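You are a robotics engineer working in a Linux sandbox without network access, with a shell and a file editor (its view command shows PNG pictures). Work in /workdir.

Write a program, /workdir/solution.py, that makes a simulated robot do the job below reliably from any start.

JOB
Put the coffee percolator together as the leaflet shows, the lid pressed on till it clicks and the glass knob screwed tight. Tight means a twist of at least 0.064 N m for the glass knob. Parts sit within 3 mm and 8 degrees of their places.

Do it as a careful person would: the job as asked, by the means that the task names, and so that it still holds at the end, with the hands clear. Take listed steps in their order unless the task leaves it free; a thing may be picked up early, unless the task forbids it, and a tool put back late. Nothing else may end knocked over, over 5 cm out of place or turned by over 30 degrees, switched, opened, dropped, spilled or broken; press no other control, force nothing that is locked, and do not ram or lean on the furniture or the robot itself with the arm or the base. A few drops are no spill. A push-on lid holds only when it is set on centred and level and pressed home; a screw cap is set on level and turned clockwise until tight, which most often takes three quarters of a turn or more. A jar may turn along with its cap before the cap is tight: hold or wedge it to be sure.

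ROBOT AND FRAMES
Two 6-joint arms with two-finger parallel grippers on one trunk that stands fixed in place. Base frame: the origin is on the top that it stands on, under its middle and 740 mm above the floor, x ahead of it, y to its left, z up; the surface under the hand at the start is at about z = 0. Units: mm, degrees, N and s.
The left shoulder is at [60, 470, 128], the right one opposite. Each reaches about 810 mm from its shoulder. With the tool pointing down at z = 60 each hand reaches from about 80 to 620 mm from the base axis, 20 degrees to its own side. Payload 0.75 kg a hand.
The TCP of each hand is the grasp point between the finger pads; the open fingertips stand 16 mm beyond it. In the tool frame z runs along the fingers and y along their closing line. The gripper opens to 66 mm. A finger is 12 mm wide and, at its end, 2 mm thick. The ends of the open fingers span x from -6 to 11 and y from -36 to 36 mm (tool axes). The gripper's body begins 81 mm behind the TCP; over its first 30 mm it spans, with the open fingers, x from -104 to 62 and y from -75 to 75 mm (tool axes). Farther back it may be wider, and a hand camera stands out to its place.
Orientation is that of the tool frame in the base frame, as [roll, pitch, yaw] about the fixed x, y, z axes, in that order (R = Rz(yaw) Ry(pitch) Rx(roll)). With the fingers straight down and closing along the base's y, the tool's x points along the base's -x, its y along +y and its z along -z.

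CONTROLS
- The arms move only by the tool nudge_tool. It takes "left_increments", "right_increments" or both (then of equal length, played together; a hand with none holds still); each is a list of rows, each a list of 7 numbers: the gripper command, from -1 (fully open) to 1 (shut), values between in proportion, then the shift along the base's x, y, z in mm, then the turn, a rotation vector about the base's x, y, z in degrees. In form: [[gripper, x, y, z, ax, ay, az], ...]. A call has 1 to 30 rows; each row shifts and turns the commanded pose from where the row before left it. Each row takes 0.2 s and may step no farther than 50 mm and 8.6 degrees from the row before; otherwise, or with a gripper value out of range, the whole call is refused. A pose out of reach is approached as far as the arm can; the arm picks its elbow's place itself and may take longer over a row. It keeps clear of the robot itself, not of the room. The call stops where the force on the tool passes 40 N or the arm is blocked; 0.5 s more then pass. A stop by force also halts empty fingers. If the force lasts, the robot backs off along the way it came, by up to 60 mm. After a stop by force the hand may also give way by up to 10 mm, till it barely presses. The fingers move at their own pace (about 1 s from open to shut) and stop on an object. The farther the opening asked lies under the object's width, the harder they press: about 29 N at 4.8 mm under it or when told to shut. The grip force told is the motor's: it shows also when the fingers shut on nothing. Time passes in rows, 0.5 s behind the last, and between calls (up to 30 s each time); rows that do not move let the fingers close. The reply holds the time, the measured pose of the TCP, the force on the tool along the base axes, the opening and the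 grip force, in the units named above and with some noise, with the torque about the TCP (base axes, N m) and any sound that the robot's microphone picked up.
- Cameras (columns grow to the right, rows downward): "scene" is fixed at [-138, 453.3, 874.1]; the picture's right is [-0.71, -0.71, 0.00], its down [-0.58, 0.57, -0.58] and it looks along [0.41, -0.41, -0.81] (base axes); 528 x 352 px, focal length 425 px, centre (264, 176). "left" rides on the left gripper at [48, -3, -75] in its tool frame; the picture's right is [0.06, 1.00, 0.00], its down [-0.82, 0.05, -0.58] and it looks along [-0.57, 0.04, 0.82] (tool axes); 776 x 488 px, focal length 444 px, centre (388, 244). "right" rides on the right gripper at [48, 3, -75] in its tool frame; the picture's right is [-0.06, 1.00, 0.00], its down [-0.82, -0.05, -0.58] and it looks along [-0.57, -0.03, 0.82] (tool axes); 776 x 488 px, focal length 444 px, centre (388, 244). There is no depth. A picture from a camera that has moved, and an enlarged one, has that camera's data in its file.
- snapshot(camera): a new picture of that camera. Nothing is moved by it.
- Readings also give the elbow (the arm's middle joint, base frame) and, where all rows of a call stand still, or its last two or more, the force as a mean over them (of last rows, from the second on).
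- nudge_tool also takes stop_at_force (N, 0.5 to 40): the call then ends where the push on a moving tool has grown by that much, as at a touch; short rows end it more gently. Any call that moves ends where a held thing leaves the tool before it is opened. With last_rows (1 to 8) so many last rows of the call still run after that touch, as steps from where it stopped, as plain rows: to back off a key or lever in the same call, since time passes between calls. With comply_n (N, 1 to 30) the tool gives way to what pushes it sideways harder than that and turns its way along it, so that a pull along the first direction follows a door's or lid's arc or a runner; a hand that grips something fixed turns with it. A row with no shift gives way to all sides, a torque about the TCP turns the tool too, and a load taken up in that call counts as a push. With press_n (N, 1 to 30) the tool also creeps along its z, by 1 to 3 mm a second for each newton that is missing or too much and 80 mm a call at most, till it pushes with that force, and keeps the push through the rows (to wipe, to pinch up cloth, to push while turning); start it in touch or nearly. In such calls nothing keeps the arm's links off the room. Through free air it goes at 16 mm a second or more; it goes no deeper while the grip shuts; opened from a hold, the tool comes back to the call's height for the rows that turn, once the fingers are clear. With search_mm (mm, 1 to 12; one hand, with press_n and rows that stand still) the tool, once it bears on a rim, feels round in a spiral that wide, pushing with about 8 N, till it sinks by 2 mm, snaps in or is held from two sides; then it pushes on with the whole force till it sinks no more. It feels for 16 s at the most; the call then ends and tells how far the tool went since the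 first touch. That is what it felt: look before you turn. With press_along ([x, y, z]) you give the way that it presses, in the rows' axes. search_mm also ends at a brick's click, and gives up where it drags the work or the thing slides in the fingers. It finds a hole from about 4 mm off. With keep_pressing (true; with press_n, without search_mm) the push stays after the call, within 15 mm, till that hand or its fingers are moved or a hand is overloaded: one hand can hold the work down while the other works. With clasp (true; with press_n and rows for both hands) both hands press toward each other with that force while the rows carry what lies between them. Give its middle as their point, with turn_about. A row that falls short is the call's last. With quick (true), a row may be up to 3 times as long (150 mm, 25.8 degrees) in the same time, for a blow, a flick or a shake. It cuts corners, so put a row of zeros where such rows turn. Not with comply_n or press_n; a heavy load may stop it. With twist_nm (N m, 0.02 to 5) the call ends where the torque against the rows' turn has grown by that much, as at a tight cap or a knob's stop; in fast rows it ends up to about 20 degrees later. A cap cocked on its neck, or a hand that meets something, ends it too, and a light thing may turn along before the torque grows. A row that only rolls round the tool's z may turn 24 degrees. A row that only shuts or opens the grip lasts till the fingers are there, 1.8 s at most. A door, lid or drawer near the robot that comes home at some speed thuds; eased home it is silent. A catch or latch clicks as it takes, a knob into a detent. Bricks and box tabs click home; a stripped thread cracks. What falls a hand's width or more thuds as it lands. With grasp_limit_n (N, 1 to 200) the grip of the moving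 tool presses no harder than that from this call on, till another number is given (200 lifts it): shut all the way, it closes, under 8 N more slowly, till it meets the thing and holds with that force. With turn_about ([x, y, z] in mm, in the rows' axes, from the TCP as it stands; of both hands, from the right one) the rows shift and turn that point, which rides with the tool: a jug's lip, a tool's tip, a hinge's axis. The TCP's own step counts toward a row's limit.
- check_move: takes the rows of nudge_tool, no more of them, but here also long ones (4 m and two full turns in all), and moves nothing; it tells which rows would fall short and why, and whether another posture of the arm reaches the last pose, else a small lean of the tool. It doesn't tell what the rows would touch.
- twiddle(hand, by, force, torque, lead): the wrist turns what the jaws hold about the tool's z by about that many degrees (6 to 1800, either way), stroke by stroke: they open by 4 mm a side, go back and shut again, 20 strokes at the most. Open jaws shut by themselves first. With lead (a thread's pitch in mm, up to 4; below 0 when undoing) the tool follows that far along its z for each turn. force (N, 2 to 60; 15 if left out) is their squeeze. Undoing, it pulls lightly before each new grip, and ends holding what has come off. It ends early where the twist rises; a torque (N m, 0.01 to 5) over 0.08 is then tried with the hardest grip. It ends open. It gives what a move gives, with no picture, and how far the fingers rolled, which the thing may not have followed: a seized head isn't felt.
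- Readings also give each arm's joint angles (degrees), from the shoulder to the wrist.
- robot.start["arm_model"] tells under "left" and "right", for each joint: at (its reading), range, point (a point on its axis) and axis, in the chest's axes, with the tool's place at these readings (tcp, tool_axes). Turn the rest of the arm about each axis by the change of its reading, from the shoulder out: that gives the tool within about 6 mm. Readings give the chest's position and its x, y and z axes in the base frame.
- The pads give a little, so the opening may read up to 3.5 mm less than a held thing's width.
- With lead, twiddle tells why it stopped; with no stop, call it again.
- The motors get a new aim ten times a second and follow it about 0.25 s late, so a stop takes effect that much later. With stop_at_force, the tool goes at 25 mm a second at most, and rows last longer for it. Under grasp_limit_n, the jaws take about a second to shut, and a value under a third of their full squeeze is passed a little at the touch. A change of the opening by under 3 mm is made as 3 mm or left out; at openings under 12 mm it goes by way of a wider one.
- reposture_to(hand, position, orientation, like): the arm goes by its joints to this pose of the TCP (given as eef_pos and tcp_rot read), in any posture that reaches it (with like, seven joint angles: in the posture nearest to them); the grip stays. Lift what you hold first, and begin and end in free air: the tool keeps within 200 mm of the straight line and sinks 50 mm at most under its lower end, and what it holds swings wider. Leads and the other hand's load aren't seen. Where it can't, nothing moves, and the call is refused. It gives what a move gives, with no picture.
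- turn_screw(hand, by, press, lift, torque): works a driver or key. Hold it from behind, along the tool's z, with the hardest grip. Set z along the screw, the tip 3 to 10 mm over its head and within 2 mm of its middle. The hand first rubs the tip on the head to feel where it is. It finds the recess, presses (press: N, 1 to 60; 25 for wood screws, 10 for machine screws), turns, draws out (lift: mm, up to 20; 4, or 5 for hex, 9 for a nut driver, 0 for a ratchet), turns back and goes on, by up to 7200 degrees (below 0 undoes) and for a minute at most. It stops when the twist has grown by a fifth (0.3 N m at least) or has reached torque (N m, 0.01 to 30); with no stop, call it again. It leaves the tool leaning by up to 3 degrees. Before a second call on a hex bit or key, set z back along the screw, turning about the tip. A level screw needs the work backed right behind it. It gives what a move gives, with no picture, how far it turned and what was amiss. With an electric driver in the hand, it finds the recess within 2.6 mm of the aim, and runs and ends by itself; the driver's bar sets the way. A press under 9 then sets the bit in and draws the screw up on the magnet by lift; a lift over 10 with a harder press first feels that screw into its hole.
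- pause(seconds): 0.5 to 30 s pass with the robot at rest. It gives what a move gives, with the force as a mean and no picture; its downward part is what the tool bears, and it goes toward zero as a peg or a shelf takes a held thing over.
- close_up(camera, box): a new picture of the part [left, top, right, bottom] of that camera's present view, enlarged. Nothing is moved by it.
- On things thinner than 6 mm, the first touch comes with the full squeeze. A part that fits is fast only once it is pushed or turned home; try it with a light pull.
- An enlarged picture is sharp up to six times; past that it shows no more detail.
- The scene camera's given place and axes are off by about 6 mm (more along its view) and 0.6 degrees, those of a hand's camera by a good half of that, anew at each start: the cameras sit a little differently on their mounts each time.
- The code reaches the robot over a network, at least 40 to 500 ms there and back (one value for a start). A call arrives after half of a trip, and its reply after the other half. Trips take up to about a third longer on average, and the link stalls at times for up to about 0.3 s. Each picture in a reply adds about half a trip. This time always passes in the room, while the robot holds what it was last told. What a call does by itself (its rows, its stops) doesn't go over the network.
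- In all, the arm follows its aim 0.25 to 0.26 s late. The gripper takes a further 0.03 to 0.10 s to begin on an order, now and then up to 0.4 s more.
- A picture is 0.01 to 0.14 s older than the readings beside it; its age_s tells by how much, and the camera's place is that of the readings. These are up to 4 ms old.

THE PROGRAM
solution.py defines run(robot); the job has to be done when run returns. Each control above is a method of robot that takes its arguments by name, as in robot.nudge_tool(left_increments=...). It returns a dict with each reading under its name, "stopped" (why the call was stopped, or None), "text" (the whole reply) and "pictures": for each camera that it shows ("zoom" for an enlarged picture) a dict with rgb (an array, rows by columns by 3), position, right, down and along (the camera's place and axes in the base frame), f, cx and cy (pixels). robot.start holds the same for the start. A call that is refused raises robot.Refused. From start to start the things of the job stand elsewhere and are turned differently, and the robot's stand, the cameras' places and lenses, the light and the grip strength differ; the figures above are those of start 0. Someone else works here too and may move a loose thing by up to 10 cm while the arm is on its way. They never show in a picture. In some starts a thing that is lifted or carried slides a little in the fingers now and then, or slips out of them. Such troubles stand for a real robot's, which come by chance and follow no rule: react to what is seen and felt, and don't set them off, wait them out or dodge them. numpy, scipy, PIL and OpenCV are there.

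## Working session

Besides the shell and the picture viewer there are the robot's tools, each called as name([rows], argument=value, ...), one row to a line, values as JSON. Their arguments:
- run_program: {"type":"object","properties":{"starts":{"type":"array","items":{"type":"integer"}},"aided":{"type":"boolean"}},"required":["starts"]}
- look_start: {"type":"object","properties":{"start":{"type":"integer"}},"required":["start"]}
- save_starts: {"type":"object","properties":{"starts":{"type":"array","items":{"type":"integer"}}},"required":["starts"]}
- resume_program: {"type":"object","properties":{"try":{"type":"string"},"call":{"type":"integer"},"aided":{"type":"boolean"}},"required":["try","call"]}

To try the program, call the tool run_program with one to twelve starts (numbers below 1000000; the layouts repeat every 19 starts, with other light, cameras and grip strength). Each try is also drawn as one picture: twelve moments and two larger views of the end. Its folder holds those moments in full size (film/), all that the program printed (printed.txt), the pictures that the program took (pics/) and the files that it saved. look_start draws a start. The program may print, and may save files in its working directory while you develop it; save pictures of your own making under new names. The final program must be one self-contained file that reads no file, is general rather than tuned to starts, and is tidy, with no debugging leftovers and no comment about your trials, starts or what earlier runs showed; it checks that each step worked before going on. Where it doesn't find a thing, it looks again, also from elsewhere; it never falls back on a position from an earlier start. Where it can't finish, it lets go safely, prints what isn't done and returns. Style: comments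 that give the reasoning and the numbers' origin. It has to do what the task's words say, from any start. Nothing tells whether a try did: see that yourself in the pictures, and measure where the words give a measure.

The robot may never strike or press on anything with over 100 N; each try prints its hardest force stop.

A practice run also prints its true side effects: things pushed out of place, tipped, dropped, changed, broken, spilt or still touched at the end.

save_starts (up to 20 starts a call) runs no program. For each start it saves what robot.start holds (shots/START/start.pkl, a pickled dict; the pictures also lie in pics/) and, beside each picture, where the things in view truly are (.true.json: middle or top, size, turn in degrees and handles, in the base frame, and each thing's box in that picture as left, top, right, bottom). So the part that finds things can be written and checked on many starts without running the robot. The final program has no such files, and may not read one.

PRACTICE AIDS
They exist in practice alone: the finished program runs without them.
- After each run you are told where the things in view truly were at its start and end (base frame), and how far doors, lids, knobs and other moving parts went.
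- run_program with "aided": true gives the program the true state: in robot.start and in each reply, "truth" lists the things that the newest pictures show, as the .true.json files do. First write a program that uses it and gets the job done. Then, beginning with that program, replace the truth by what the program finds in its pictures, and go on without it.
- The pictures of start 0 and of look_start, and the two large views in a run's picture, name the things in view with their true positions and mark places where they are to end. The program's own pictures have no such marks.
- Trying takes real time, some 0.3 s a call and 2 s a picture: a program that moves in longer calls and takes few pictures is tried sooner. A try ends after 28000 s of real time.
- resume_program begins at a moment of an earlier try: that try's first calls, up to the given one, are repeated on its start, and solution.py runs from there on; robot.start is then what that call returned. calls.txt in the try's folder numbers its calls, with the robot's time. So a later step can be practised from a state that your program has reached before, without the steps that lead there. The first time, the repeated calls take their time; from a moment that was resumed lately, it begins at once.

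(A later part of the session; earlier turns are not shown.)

View /workdir/w/b.png

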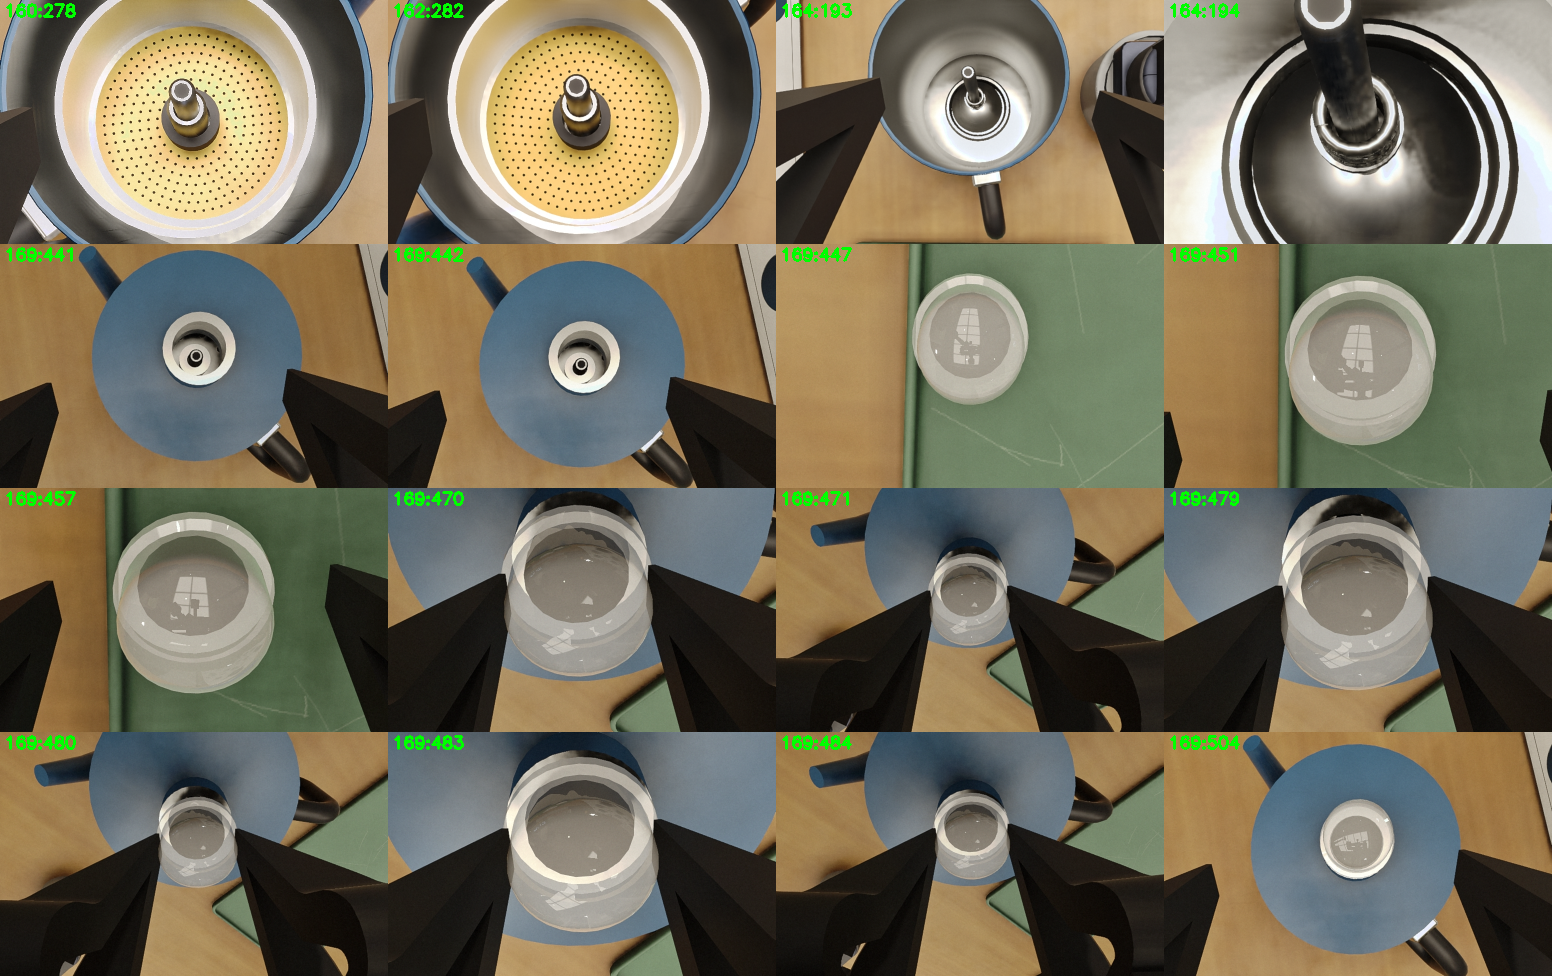

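run_program(starts=[171,172,173,174,175,176,177,178,179,180,181,182], aided=false)

```text
start 171: the program ran to its end; ended at 815 s after 493 calls; force stops 0; side effects: none; picture: runs/063_start171/film.png
truly, at the start (base frame, mm): percolator pot middle [200.0, 15.0, 68.0], turned -92.0 degrees; pump stem middle [349.0, 201.0, 73.0], turned -91.0 degrees; coil spring middle [294.0, 213.0, 13.0], turned 109.0 degrees; coffee basket middle [169.0, -176.0, 26.0], turned -34.0 degrees; mesh filter middle [184.0, 244.0, 13.0], turned -84.0 degrees; water spreader middle [300.0, 289.0, 15.0], turned -91.0 degrees; percolator lid middle [307.0, -220.0, 21.0], turned -90.0 degrees; glass knob middle [174.0, -338.0, 16.0], turned -144.0 degrees; pump tray middle [264.0, 252.0, 7.0], turned -91.0 degrees; percolator leaflet middle [531.0, 12.0, 133.0], turned -94.0 degrees; basket tray middle [245.0, -220.0, 6.0], turned -90.0 degrees
truly, at the end (base frame, mm): percolator pot middle [195.0, 18.0, 68.0], turned -100.0 degrees; pump stem middle [195.0, 24.0, 72.0], turned 97.0 degrees; coffee basket middle [195.0, 25.0, 93.0], turned -75.0 degrees; water spreader middle [196.0, 25.0, 119.0], turned 136.0 degrees; percolator lid middle [196.0, 24.0, 143.0], turned 171.0 degrees; glass knob middle [196.0, 24.0, 169.0], turned -147.0 degrees; basket tray middle [245.0, -220.0, 6.0], turned -90.0 degrees; pump tray middle [264.0, 252.0, 7.0], turned -91.0 degrees
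With the basket: the right arm was stopped: stopped in row 6 (right hand): the held thing left the tool; the commanded pose is now the measured one.
The percolator is put together, the lid clicked home and the knob tight.

start 172: the program ran to its end; ended at 953 s after 568 calls; force stops 0; side effects: none; picture: runs/063_start172/film.png
truly, at the start (base frame, mm): percolator pot middle [229.0, -33.0, 68.0], turned -33.0 degrees; pump stem middle [339.0, 175.0, 73.0], turned -85.0 degrees; coil spring middle [162.0, 127.0, 13.0], turned -2.0 degrees; coffee basket middle [172.0, -238.0, 26.0], turned -90.0 degrees; mesh filter middle [156.0, 250.0, 13.0], turned -158.0 degrees; water spreader middle [281.0, 258.0, 15.0], turned -85.0 degrees; percolator lid middle [319.0, -235.0, 21.0], turned 47.0 degrees; glass knob middle [180.0, -389.0, 16.0], turned -99.0 degrees; percolator leaflet middle [523.0, -54.0, 133.0], turned -92.0 degrees; pump tray middle [250.0, 217.0, 7.0], turned -85.0 degrees; basket tray middle [245.0, -270.0, 6.0], turned -90.0 degrees
truly, at the end (base frame, mm): percolator pot middle [224.0, -27.0, 68.0], turned -42.0 degrees; pump stem middle [219.0, -22.0, 72.0], turned -116.0 degrees; coil spring middle [219.0, -22.0, 64.0], turned 13.0 degrees; coffee basket middle [219.0, -22.0, 93.0], turned 151.0 degrees; water spreader middle [219.0, -22.0, 119.0], turned 118.0 degrees; percolator lid middle [219.0, -23.0, 143.0], turned 62.0 degrees; glass knob middle [219.0, -23.0, 169.0], turned -92.0 degrees; pump tray middle [250.0, 217.0, 7.0], turned -85.0 degrees; basket tray middle [245.0, -270.0, 6.0], turned -90.0 degrees
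With the basket: the right arm was stopped: stopped in row 8 (right hand): the held thing left the tool; the commanded pose is now the measured one.
With the basket: the right arm was stopped: stopped in row 8 (right hand): the held thing left the tool; the commanded pose is now the measured one.
The percolator is put together, the lid clicked home and the knob tight.

start 173: the program ran to its end; ended at 885 s after 482 calls; force stops 0; side effects: none; picture: runs/063_start173/film.png
truly, at the start (base frame, mm): percolator pot middle [274.0, -51.0, 68.0], turned 32.0 degrees; pump stem middle [393.0, 167.0, 73.0], turned -95.0 degrees; coil spring middle [250.0, 171.0, 13.0], turned -47.0 degrees; coffee basket middle [187.0, -266.0, 26.0], turned -82.0 degrees; mesh filter middle [240.0, 262.0, 13.0], turned -95.0 degrees; water spreader middle [350.0, 259.0, 15.0], turned -95.0 degrees; percolator lid middle [325.0, -278.0, 21.0], turned -82.0 degrees; glass knob middle [220.0, -345.0, 21.0], turned -148.0 degrees; pump tray middle [312.0, 224.0, 7.0], turned -95.0 degrees; basket tray middle [264.0, -287.0, 6.0], turned -82.0 degrees; percolator leaflet middle [577.0, -54.0, 133.0], turned -87.0 degrees
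truly, at the end (base frame, mm): percolator pot middle [275.0, -48.0, 68.0], turned 31.0 degrees; pump stem middle [268.0, -51.0, 72.0], turned -125.0 degrees; coffee basket middle [269.0, -51.0, 93.0], turned 178.0 degrees; water spreader middle [269.0, -51.0, 119.0], turned 105.0 degrees; percolator lid middle [269.0, -51.0, 143.0], turned 168.0 degrees; glass knob middle [269.0, -51.0, 169.0], turned -117.0 degrees; basket tray middle [264.0, -287.0, 6.0], turned -82.0 degrees; pump tray middle [312.0, 224.0, 7.0], turned -95.0 degrees
With the filter: the filter is not where it was.
The percolator is put together, the lid clicked home and the knob tight.

start 174: the program ran to its end; ended at 855 s after 458 calls; force stops 0; side effects: none; picture: runs/063_start174/film.png
truly, at the start (base frame, mm): percolator pot middle [189.0, 12.0, 68.0], turned 23.0 degrees; pump stem middle [278.0, 207.0, 73.0], turned -90.0 degrees; coil spring middle [132.0, 195.0, 13.0], turned 25.0 degrees; coffee basket middle [98.0, -175.0, 26.0], turned -94.0 degrees; mesh filter middle [115.0, 267.0, 13.0], turned 171.0 degrees; water spreader middle [228.0, 295.0, 15.0], turned -90.0 degrees; percolator lid middle [228.0, -180.0, 21.0], turned -80.0 degrees; glass knob middle [154.0, -333.0, 16.0], turned 143.0 degrees; percolator leaflet middle [465.0, 143.0, 133.0], turned -87.0 degrees; pump tray middle [193.0, 257.0, 7.0], turned -90.0 degrees; basket tray middle [169.0, -212.0, 6.0], turned -94.0 degrees
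truly, at the end (base frame, mm): percolator pot middle [188.0, 13.0, 68.0], turned 21.0 degrees; coffee basket middle [182.0, 11.0, 93.0], turned -50.0 degrees; water spreader middle [182.0, 11.0, 119.0], turned 119.0 degrees; percolator lid middle [182.0, 11.0, 143.0], turned -73.0 degrees; glass knob middle [182.0, 11.0, 169.0], turned 142.0 degrees; basket tray middle [169.0, -212.0, 6.0], turned -94.0 degrees; pump tray middle [193.0, 257.0, 7.0], turned -90.0 degrees; percolator leaflet middle [465.0, 143.0, 133.0], turned -87.0 degrees
The percolator is put together, the lid clicked home and the knob tight.

start 175: the program ran to its end; ended at 847 s after 447 calls; force stops 0; side effects: none; picture: runs/063_start175/film.png
truly, at the start (base frame, mm): percolator pot middle [302.0, -22.0, 68.0], turned -19.0 degrees; pump stem middle [381.0, 212.0, 73.0], turned -92.0 degrees; coffee basket middle [206.0, -208.0, 26.0], turned 98.0 degrees; mesh filter middle [224.0, 299.0, 13.0], turned -92.0 degrees; water spreader middle [334.0, 302.0, 15.0], turned -92.0 degrees; percolator lid middle [337.0, -198.0, 21.0], turned 103.0 degrees; glass knob middle [233.0, -336.0, 18.0], turned 25.0 degrees; pump tray middle [297.0, 265.0, 7.0], turned -92.0 degrees; basket tray middle [294.0, -224.0, 6.0], turned -88.0 degrees; percolator leaflet middle [572.0, 0.0, 133.0], turned -92.0 degrees
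truly, at the end (base frame, mm): percolator pot middle [301.0, -17.0, 68.0], turned -25.0 degrees; coffee basket middle [296.0, -14.0, 93.0], turned 18.0 degrees; water spreader middle [296.0, -14.0, 119.0], turned 106.0 degrees; percolator lid middle [295.0, -14.0, 143.0], turned 85.0 degrees; glass knob middle [295.0, -14.0, 169.0], turned 24.0 degrees; basket tray middle [294.0, -224.0, 6.0], turned -88.0 degrees; pump tray middle [298.0, 265.0, 7.0], turned -92.0 degrees
The percolator is put together, the lid clicked home and the knob tight.

start 176: the program ran to its end; ended at 924 s after 506 calls; force stops 0; side effects: none; picture: runs/063_start176/film.png
truly, at the start (base frame, mm): percolator pot middle [178.0, -54.0, 68.0], turned 21.0 degrees; pump stem middle [283.0, 142.0, 73.0], turned -88.0 degrees; coil spring middle [161.0, 141.0, 13.0], turned 87.0 degrees; coffee basket middle [129.0, -236.0, 26.0], turned -92.0 degrees; mesh filter middle [121.0, 219.0, 13.0], turned -88.0 degrees; water spreader middle [231.0, 229.0, 15.0], turned -88.0 degrees; percolator lid middle [277.0, -253.0, 21.0], turned -72.0 degrees; glass knob middle [120.0, -327.0, 21.0], turned -75.0 degrees; percolator leaflet middle [475.0, 57.0, 133.0], turned -93.0 degrees; pump tray middle [197.0, 189.0, 7.0], turned -88.0 degrees; basket tray middle [201.0, -271.0, 6.0], turned -92.0 degrees
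truly, at the end (base frame, mm): percolator pot middle [176.0, -51.0, 68.0], turned 14.0 degrees; pump stem middle [170.0, -54.0, 72.0], turned 93.0 degrees; coffee basket middle [170.0, -54.0, 93.0], turned -23.0 degrees; water spreader middle [170.0, -53.0, 119.0], turned 123.0 degrees; percolator lid middle [170.0, -53.0, 143.0], turned -50.0 degrees; glass knob middle [170.0, -53.0, 169.0], turned -94.0 degrees; basket tray middle [201.0, -271.0, 6.0], turned -92.0 degrees; pump tray middle [197.0, 189.0, 7.0], turned -88.0 degrees; percolator leaflet middle [475.0, 57.0, 133.0], turned -93.0 degrees
With the spring: the spring is not where it was.
The percolator is put together, the lid clicked home and the knob tight.

start 177: the program ran to its end; ended at 960 s after 549 calls; force stops 0; side effects: none; picture: runs/063_start177/film.png
truly, at the start (base frame, mm): percolator pot middle [256.0, 5.0, 68.0], turned -148.0 degrees; pump stem middle [331.0, 225.0, 73.0], turned -87.0 degrees; coffee basket middle [188.0, -223.0, 26.0], turned -88.0 degrees; mesh filter middle [170.0, 226.0, 13.0], turned 119.0 degrees; water spreader middle [276.0, 310.0, 15.0], turned -87.0 degrees; percolator lid middle [325.0, -250.0, 21.0], turned -88.0 degrees; percolator leaflet middle [529.0, -23.0, 133.0], turned -93.0 degrees; pump tray middle [243.0, 270.0, 7.0], turned -87.0 degrees; basket tray middle [263.0, -253.0, 6.0], turned -88.0 degrees
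truly, at the end (base frame, mm): percolator pot middle [255.0, 13.0, 68.0], turned -157.0 degrees; pump stem middle [260.0, 15.0, 72.0], turned -111.0 degrees; coffee basket middle [260.0, 15.0, 93.0], turned 163.0 degrees; water spreader middle [260.0, 15.0, 119.0], turned 116.0 degrees; percolator lid middle [261.0, 15.0, 143.0], turned 39.0 degrees; glass knob middle [261.0, 15.0, 169.0], turned 152.0 degrees; pump tray middle [243.0, 270.0, 7.0], turned -87.0 degrees; basket tray middle [263.0, -253.0, 6.0], turned -88.0 degrees
With the spring: the spring is not where it was.
With the lid: the right arm was stopped: stopped in row 7 (right hand): the held thing left the tool; the commanded pose is now the measured one.
The percolator is put together, the lid clicked home and the knob tight.

start 178: the program ran to its end; ended at 850 s after 479 calls; force stops 0; side effects: none; picture: runs/063_start178/film.png
truly, at the start (base frame, mm): percolator pot middle [208.0, -52.0, 68.0], turned -91.0 degrees; pump stem middle [330.0, 152.0, 73.0], turned -89.0 degrees; coil spring middle [162.0, 263.0, 13.0], turned -174.0 degrees; coffee basket middle [172.0, -238.0, 26.0], turned -90.0 degrees; mesh filter middle [167.0, 174.0, 13.0], turned -18.0 degrees; water spreader middle [278.0, 238.0, 15.0], turned -89.0 degrees; percolator lid middle [320.0, -254.0, 21.0], turned 2.0 degrees; percolator leaflet middle [530.0, -60.0, 133.0], turned -95.0 degrees; pump tray middle [244.0, 200.0, 7.0], turned -89.0 degrees; basket tray middle [245.0, -270.0, 6.0], turned -90.0 degrees
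truly, at the end (base frame, mm): percolator pot middle [209.0, -49.0, 68.0], turned -92.0 degrees; pump stem middle [209.0, -43.0, 72.0], turned 109.0 degrees; coffee basket middle [209.0, -42.0, 93.0], turned 170.0 degrees; water spreader middle [210.0, -43.0, 119.0], turned 123.0 degrees; percolator lid middle [209.0, -42.0, 143.0], turned 30.0 degrees; glass knob middle [209.0, -42.0, 169.0], turned -69.0 degrees; pump tray middle [244.0, 200.0, 7.0], turned -89.0 degrees; basket tray middle [245.0, -270.0, 6.0], turned -90.0 degrees
With the basket: the basket is not where it was.
The percolator is put together, the lid clicked home and the knob tight.

start 179: the program ran to its end; ended at 820 s after 457 calls; force stops 0; side effects: none; picture: runs/063_start179/film.png
truly, at the start (base frame, mm): percolator pot middle [308.0, -41.0, 68.0], turned 50.0 degrees; pump stem middle [387.0, 159.0, 73.0], turned -93.0 degrees; coil spring middle [317.0, 167.0, 13.0], turned -150.0 degrees; coffee basket middle [197.0, -264.0, 26.0], turned -169.0 degrees; mesh filter middle [231.0, 248.0, 13.0], turned -93.0 degrees; water spreader middle [341.0, 249.0, 15.0], turned -93.0 degrees; percolator lid middle [338.0, -277.0, 21.0], turned -86.0 degrees; glass knob middle [261.0, -393.0, 18.0], turned 7.0 degrees; pump tray middle [304.0, 212.0, 7.0], turned -93.0 degrees; basket tray middle [276.0, -281.0, 6.0], turned -86.0 degrees; percolator leaflet middle [568.0, 57.0, 133.0], turned -91.0 degrees
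truly, at the end (base frame, mm): percolator pot middle [310.0, -37.0, 68.0], turned 47.0 degrees; pump stem middle [305.0, -42.0, 72.0], turned -118.0 degrees; coil spring middle [305.0, -41.0, 64.0], turned -19.0 degrees; coffee basket middle [305.0, -41.0, 93.0], turned 89.0 degrees; water spreader middle [305.0, -41.0, 119.0], turned 118.0 degrees; percolator lid middle [305.0, -42.0, 143.0], turned 160.0 degrees; glass knob middle [305.0, -42.0, 169.0], turned 99.0 degrees; basket tray middle [276.0, -281.0, 6.0], turned -86.0 degrees; pump tray middle [304.0, 212.0, 7.0], turned -93.0 degrees
The percolator is put together, the lid clicked home and the knob tight.

start 180: the program ran to its end; ended at 1023 s after 494 calls; force stops 0; side effects: none; picture: runs/063_start180/film.png
truly, at the start (base frame, mm): percolator pot middle [170.0, 14.0, 68.0], turned -102.0 degrees; pump stem middle [348.0, 209.0, 73.0], turned -86.0 degrees; coil spring middle [300.0, 182.0, 13.0], turned -19.0 degrees; coffee basket middle [169.0, -204.0, 26.0], turned -88.0 degrees; mesh filter middle [192.0, 209.0, 13.0], turned 90.0 degrees; water spreader middle [292.0, 293.0, 15.0], turned -86.0 degrees; percolator lid middle [305.0, -231.0, 21.0], turned -88.0 degrees; glass knob middle [204.0, -306.0, 21.0], turned -61.0 degrees; pump tray middle [260.0, 253.0, 7.0], turned -86.0 degrees; percolator leaflet middle [530.0, 35.0, 133.0], turned -86.0 degrees; basket tray middle [243.0, -233.0, 6.0], turned -88.0 degrees
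truly, at the end (base frame, mm): percolator pot middle [169.0, 18.0, 68.0], turned -105.0 degrees; pump stem middle [171.0, 24.0, 72.0], turned -123.0 degrees; coffee basket middle [170.0, 24.0, 93.0], turned 171.0 degrees; mesh filter middle [171.0, 24.0, 83.0], turned 138.0 degrees; water spreader middle [170.0, 24.0, 119.0], turned -163.0 degrees; percolator lid middle [171.0, 25.0, 143.0], turned 73.0 degrees; glass knob middle [171.0, 25.0, 169.0], turned -11.0 degrees; basket tray middle [243.0, -233.0, 6.0], turned -88.0 degrees; pump tray middle [260.0, 253.0, 7.0], turned -86.0 degrees
With the spreader: the left arm was stopped: stopped in row 8 (left hand): the held thing left the tool; the commanded pose is now the measured one.
The percolator is put together, the lid clicked home and the knob tight.

start 181: the program ran to its end; ended at 872 s after 467 calls; force stops 0; side effects: none; picture: runs/063_start181/film.png
truly, at the start (base frame, mm): percolator pot middle [295.0, -48.0, 68.0], turned -130.0 degrees; pump stem middle [379.0, 138.0, 73.0], turned -97.0 degrees; coil spring middle [219.0, 277.0, 13.0], turned 2.0 degrees; coffee basket middle [232.0, -303.0, 26.0], turned -81.0 degrees; mesh filter middle [219.0, 174.0, 13.0], turned -35.0 degrees; water spreader middle [340.0, 232.0, 15.0], turned -97.0 degrees; percolator lid middle [370.0, -314.0, 21.0], turned -81.0 degrees; glass knob middle [271.0, -378.0, 21.0], turned 30.0 degrees; pump tray middle [301.0, 198.0, 7.0], turned -97.0 degrees; basket tray middle [309.0, -323.0, 6.0], turned -81.0 degrees; percolator leaflet middle [579.0, -33.0, 133.0], turned -89.0 degrees
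truly, at the end (base frame, mm): percolator pot middle [295.0, -47.0, 68.0], turned -131.0 degrees; pump stem middle [298.0, -43.0, 72.0], turned -117.0 degrees; coffee basket middle [298.0, -43.0, 93.0], turned 174.0 degrees; mesh filter middle [298.0, -43.0, 83.0], turned 65.0 degrees; water spreader middle [298.0, -43.0, 119.0], turned 179.0 degrees; percolator lid middle [299.0, -42.0, 143.0], turned -49.0 degrees; glass knob middle [299.0, -42.0, 169.0], turned 76.0 degrees; pump tray middle [301.0, 198.0, 7.0], turned -97.0 degrees; basket tray middle [309.0, -323.0, 6.0], turned -81.0 degrees
The percolator is put together, the lid clicked home and the knob tight.

start 182: the program ran to its end; ended at 1117 s after 561 calls; force stops 0; side effects: none; picture: runs/063_start182/film.png
truly, at the start (base frame, mm): percolator pot middle [176.0, -34.0, 68.0], turned -51.0 degrees; pump stem middle [280.0, 140.0, 73.0], turned -90.0 degrees; coil spring middle [148.0, 134.0, 13.0], turned 119.0 degrees; coffee basket middle [122.0, -238.0, 26.0], turned -90.0 degrees; mesh filter middle [120.0, 222.0, 13.0], turned -90.0 degrees; water spreader middle [230.0, 228.0, 15.0], turned -90.0 degrees; percolator lid middle [261.0, -249.0, 21.0], turned -177.0 degrees; glass knob middle [196.0, -387.0, 16.0], turned 126.0 degrees; percolator leaflet middle [457.0, -16.0, 133.0], turned -88.0 degrees; pump tray middle [195.0, 190.0, 7.0], turned -90.0 degrees; basket tray middle [195.0, -270.0, 6.0], turned -90.0 degrees
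truly, at the end (base frame, mm): percolator pot middle [173.0, -30.0, 68.0], turned -55.0 degrees; water spreader middle [169.0, -25.0, 119.0], turned -177.0 degrees; percolator lid middle [170.0, -25.0, 143.0], turned -149.0 degrees; glass knob middle [170.0, -25.0, 169.0], turned 15.0 degrees; basket tray middle [195.0, -270.0, 6.0], turned -90.0 degrees; pump tray middle [195.0, 190.0, 7.0], turned -90.0 degrees; percolator leaflet middle [457.0, -16.0, 133.0], turned -88.0 degrees
With the knob: the knob is not where it was.
With the knob: the right arm was stopped: stopped in row 7 (right hand): the held thing left the tool; the commanded pose is now the measured one.
The percolator is put together, the lid clicked home and the knob tight.
```

```bash
cd /workdir && cmp solution.py w/final_061.py && echo same && python3 -m py_compile solution.py && wc -l solution.py && python3 w/insp.py 063 && ls -la w/a.png
```

```text
same
1520 solution.py
/workdir/runs/063_start171 ['122_zoom.png', '142_zoom.png', '191_zoom.png', '294_zoom.png', '334_zoom.png', '377_zoom.png']
/workdir/runs/063_start172 ['130_zoom.png', '150_zoom.png', '204_zoom.png', '360_zoom.png', '405_zoom.png', '461_zoom.png', '517_zoom.png', '575_zoom.png', '615_zoom.png']
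/workdir/runs/063_start173 ['126_zoom.png', '146_zoom.png', '195_zoom.png', '244_zoom.png', '337_zoom.png', '384_zoom.png', '429_zoom.png']
/workdir/runs/063_start174 ['131_zoom.png', '137_zoom.png', '155_zoom.png', '201_zoom.png', '246_zoom.png', '293_zoom.png', '335_zoom.png', '381_zoom.png', '429_zoom.png', '463_zoom.png', '503_zoom.png']
/workdir/runs/063_start175 ['147_zoom.png', '196_zoom.png', '245_zoom.png', '300_zoom.png', '342_zoom.png', '391_zoom.png']
/workdir/runs/063_start176 ['124_zoom.png', '145_zoom.png', '243_zoom.png', '291_zoom.png', '337_zoom.png', '381_zoom.png']
/workdir/runs/063_start177 ['130_zoom.png', '149_zoom.png', '252_zoom.png', '299_zoom.png', '342_zoom.png', '383_zoom.png', '488_zoom.png']
/workdir/runs/063_start178 ['122_zoom.png', '143_zoom.png', '191_zoom.png', '283_zoom.png', '334_zoom.png', '378_zoom.png']
/workdir/runs/063_start179 ['125_zoom.png', '128_zoom.png', '131_zoom.png', '134_zoom.png', '150_zoom.png', '202_zoom.png', '248_zoom.png', '302_zoom.png', '346_zoom.png']
/workdir/runs/063_start180 ['126_zoom.png', '145_zoom.png', '191_zoom.png', '243_zoom.png', '284_zoom.png', '382_zoom.png']
/workdir/runs/063_start181 ['126_zoom.png', '144_zoom.png', '192_zoom.png', '242_zoom.png', '288_zoom.png', '345_zoom.png']
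/workdir/runs/063_start182 ['126_zoom.png', '141_zoom.png', '183_zoom.png', '229_zoom.png', '281_zoom.png', '320_zoom.png', '367_zoom.png']
-rw-r--r-- 1 agent agent 1819111 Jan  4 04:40 w/a.png
```

```bash
cd /workdir && grep -n -i -E "truth|open\(|imwrite|\.save\(|pickle|debug|start [0-9]|trial|earlier run" solution.py; sed -n 1,60p solution.py; cat w/insp.py
```

```text
727:    def open(self, width):
1140:        arm.open(opening_for(name))
1170:        arm.open(66)
1305:        arm.open(PARTS[name].width + 9)
1307:        arm.open(66)
1341:        arm.open(66)
1397:        arm.open(opening_for(name))
1403:        arm.open(opening_for(name))
1405:        arm.open(66)
1441:        arm.open(opening_for(name))
1454:            arm.open(max(arm.opening, PARTS[name].width + 9))
1468:        arm.open(66)
"""Put the percolator together in the leaflet's order: stem, spring, basket, filter, spreader, lid, knob.

The arms' readings are millimetres and degrees off, more than the parts allow.  So each arm
first surveys its half of the table and calibrates its linkage on what it sees.  From then
on a part and its place are measured with the camera of the hand that holds it, where the
errors that remain cancel.  The lid is pressed till it is heard to click, and the knob turned
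till the twist has risen well past 0.064 N m.  Each step is checked from above; what has
been moved, has slipped or has fallen over is looked for and taken anew.

Units are mm, degrees and N; places are in the base frame unless said otherwise.
"""

import re
from collections import namedtuple
from functools import cache
from itertools import product

import cv2
import numpy as np
from scipy.ndimage import gaussian_filter1d, maximum_filter
from scipy.optimize import least_squares
from scipy.spatial.transform import Rotation

UP = np.array([0.0, 0.0, 1.0])
LEVEL = np.array([1.0, 1.0, 0.0])


class Trouble(Exception):
    """A step has not worked."""


def unit(v):
    return np.asarray(v, float) / np.linalg.norm(v)


def turn(vector):
    """Rotation matrix of a rotation vector in degrees."""
    return cv2.Rodrigues(np.radians(np.asarray(vector, float)))[0]


def turn_of(matrix):
    """Rotation vector in degrees of a rotation matrix."""
    return np.degrees(Rotation.from_matrix(matrix).as_rotvec())


def swing(a, b):
    """Shortest rotation vector in degrees that takes the unit vector a to b."""
    normal = np.cross(a, b)
    size = np.linalg.norm(normal)
    return normal / max(size, 1e-9) * np.degrees(np.arctan2(size, a @ b))


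def angle(a, b):
    return np.degrees(np.arctan2(np.linalg.norm(np.cross(a, b)), a @ b))


def flat(v):
    """Length of a vector's level part."""
    return np.hypot(v[0], v[1])

import sys,cv2,glob,os,json,numpy as np
sys.path.insert(0,'/workdir/w')
rows=[]
for d in sorted(glob.glob('/workdir/runs/%s_*'%sys.argv[1]), key=lambda s:int(s.split('start')[1])):
    fs=sorted([f for f in os.listdir(d+'/pics') if f.endswith('zoom.json')], key=lambda f:int(f.split('_')[0]))
    js=[json.load(open(d+'/pics/'+f)) for f in fs]
    picks=[]
    for k in range(1,len(fs)):
        a,b=js[k-1],js[k]
        n=int(fs[k].split('_')[0])
        # the pot is shot with a ball of 68 mm from 180 mm
        if n-int(fs[k-1].split('_')[0])==1 and 590<a['f']<720 and a['position'][2]>285 and a['along'][2]<-0.93:
            picks.append(fs[k].replace('json','png'))
    print(d,picks)
    ims=[]
    for f in [p for p in picks if cv2.imread(d+'/pics/'+p)[-40:,200:260].mean()>0][:7]:
        i=cv2.imread(d+'/pics/'+f); h,w=i.shape[:2]; i=cv2.resize(i[:, (w-h)//2:(w+h)//2],(112,112),interpolation=cv2.INTER_AREA)
        cv2.putText(i,d.split('start')[1]+':'+f.split('_')[0],(2,12),0,.4,(0,255,0),1); ims.append(i)
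    ims+= [np.zeros((112,112,3),np.uint8)]*(7-len(ims))
    rows.append(np.hstack(ims))
if len(rows)%2: rows.append(rows[0]*0)
cv2.imwrite('/workdir/w/a.png',np.vstack([np.hstack(rows[k:k+2]) for k in range(0,len(rows),2)]))
```

View /workdir/w/a.png

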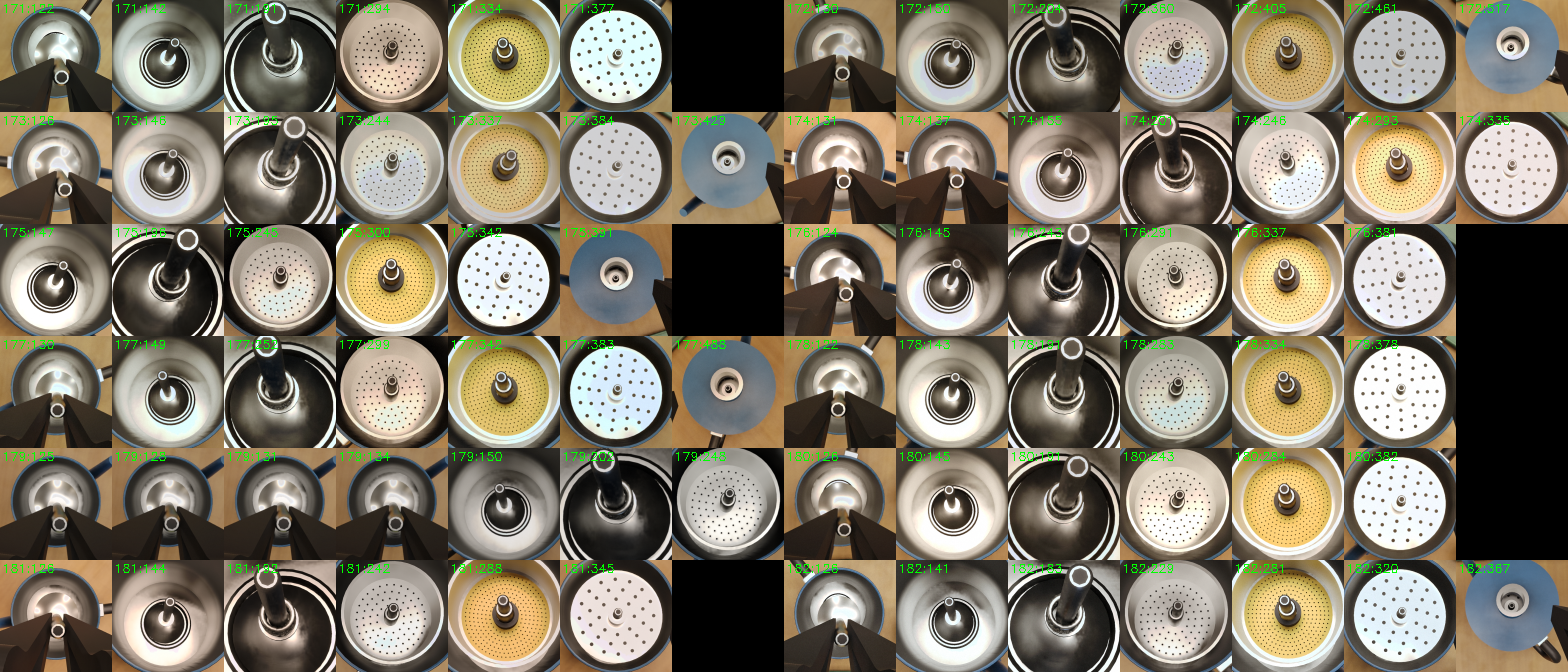

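View /workdir/runs/063_start179/pics/302_zoom.png

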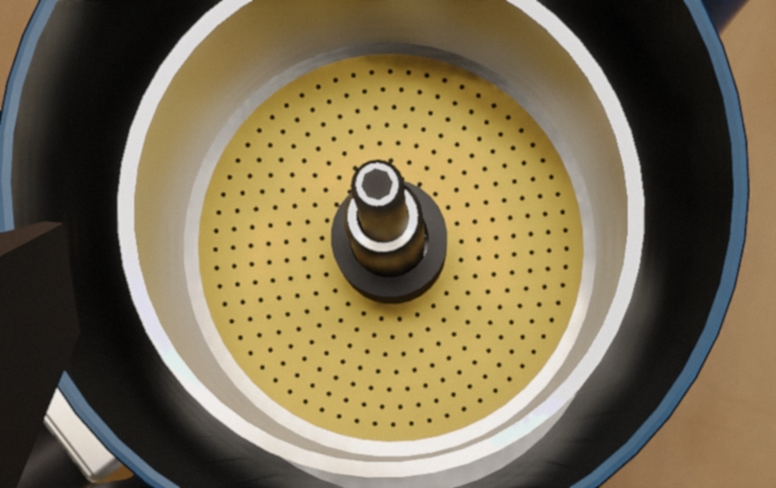

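```bash
cd /workdir && for d in runs/062_* runs/063_*; do echo "== $d"; cat $d/printed.txt | cut -c1-160; done
```

```text
== runs/062_start159
With the stem: the left arm was stopped: stopped in row 5 (left hand): the held thing left the tool; the commanded pose is now the measured one.
With the stem: the left arm was stopped: stopped in row 5 (left hand): the held thing left the tool; the commanded pose is now the measured one.
The percolator is put together, the lid clicked home and the knob tight.
== runs/062_start160
The percolator is put together, the lid clicked home and the knob tight.
== runs/062_start161
The percolator is put together, the lid clicked home and the knob tight.
== runs/062_start162
The percolator is put together, the lid clicked home and the knob tight.
== runs/062_start163
The percolator is put together, the lid clicked home and the knob tight.
== runs/062_start164
The percolator is put together, the lid clicked home and the knob tight.
== runs/062_start165
The percolator is put together, the lid clicked home and the knob tight.
== runs/062_start166
With the filter: the filter is not where it was.
The percolator is put together, the lid clicked home and the knob tight.
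== runs/062_start167
The percolator is put together, the lid clicked home and the knob tight.
== runs/062_start168
The percolator is put together, the lid clicked home and the knob tight.
== runs/062_start169
With the basket: the basket is not where it was.
With the knob: the hand stays 4 mm off the knob.
The percolator is put together, the lid clicked home and the knob tight.
== runs/062_start170
The percolator is put together, the lid clicked home and the knob tight.
== runs/063_start171
With the basket: the right arm was stopped: stopped in row 6 (right hand): the held thing left the tool; the commanded pose is now the measured one.
The percolator is put together, the lid clicked home and the knob tight.
== runs/063_start172
With the basket: the right arm was stopped: stopped in row 8 (right hand): the held thing left the tool; the commanded pose is now the measured one.
With the basket: the right arm was stopped: stopped in row 8 (right hand): the held thing left the tool; the commanded pose is now the measured one.
The percolator is put together, the lid clicked home and the knob tight.
== runs/063_start173
With the filter: the filter is not where it was.
The percolator is put together, the lid clicked home and the knob tight.
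== runs/063_start174
The percolator is put together, the lid clicked home and the knob tight.
== runs/063_start175
The percolator is put together, the lid clicked home and the knob tight.
== runs/063_start176
With the spring: the spring is not where it was.
The percolator is put together, the lid clicked home and the knob tight.
== runs/063_start177
With the spring: the spring is not where it was.
With the lid: the right arm was stopped: stopped in row 7 (right hand): the held thing left the tool; the commanded pose is now the measured one.
The percolator is put together, the lid clicked home and the knob tight.
== runs/063_start178
With the basket: the basket is not where it was.
The percolator is put together, the lid clicked home and the knob tight.
== runs/063_start179
The percolator is put together, the lid clicked home and the knob tight.
== runs/063_start180
With the spreader: the left arm was stopped: stopped in row 8 (left hand): the held thing left the tool; the commanded pose is now the measured one.
The percolator is put together, the lid clicked home and the knob tight.
== runs/063_start181
The percolator is put together, the lid clicked home and the knob tight.
== runs/063_start182
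With the knob: the knob is not where it was.
With the knob: the right arm was stopped: stopped in row 7 (right hand): the held thing left the tool; the commanded pose is now the measured one.
The percolator is put together, the lid clicked home and the knob tight.
```

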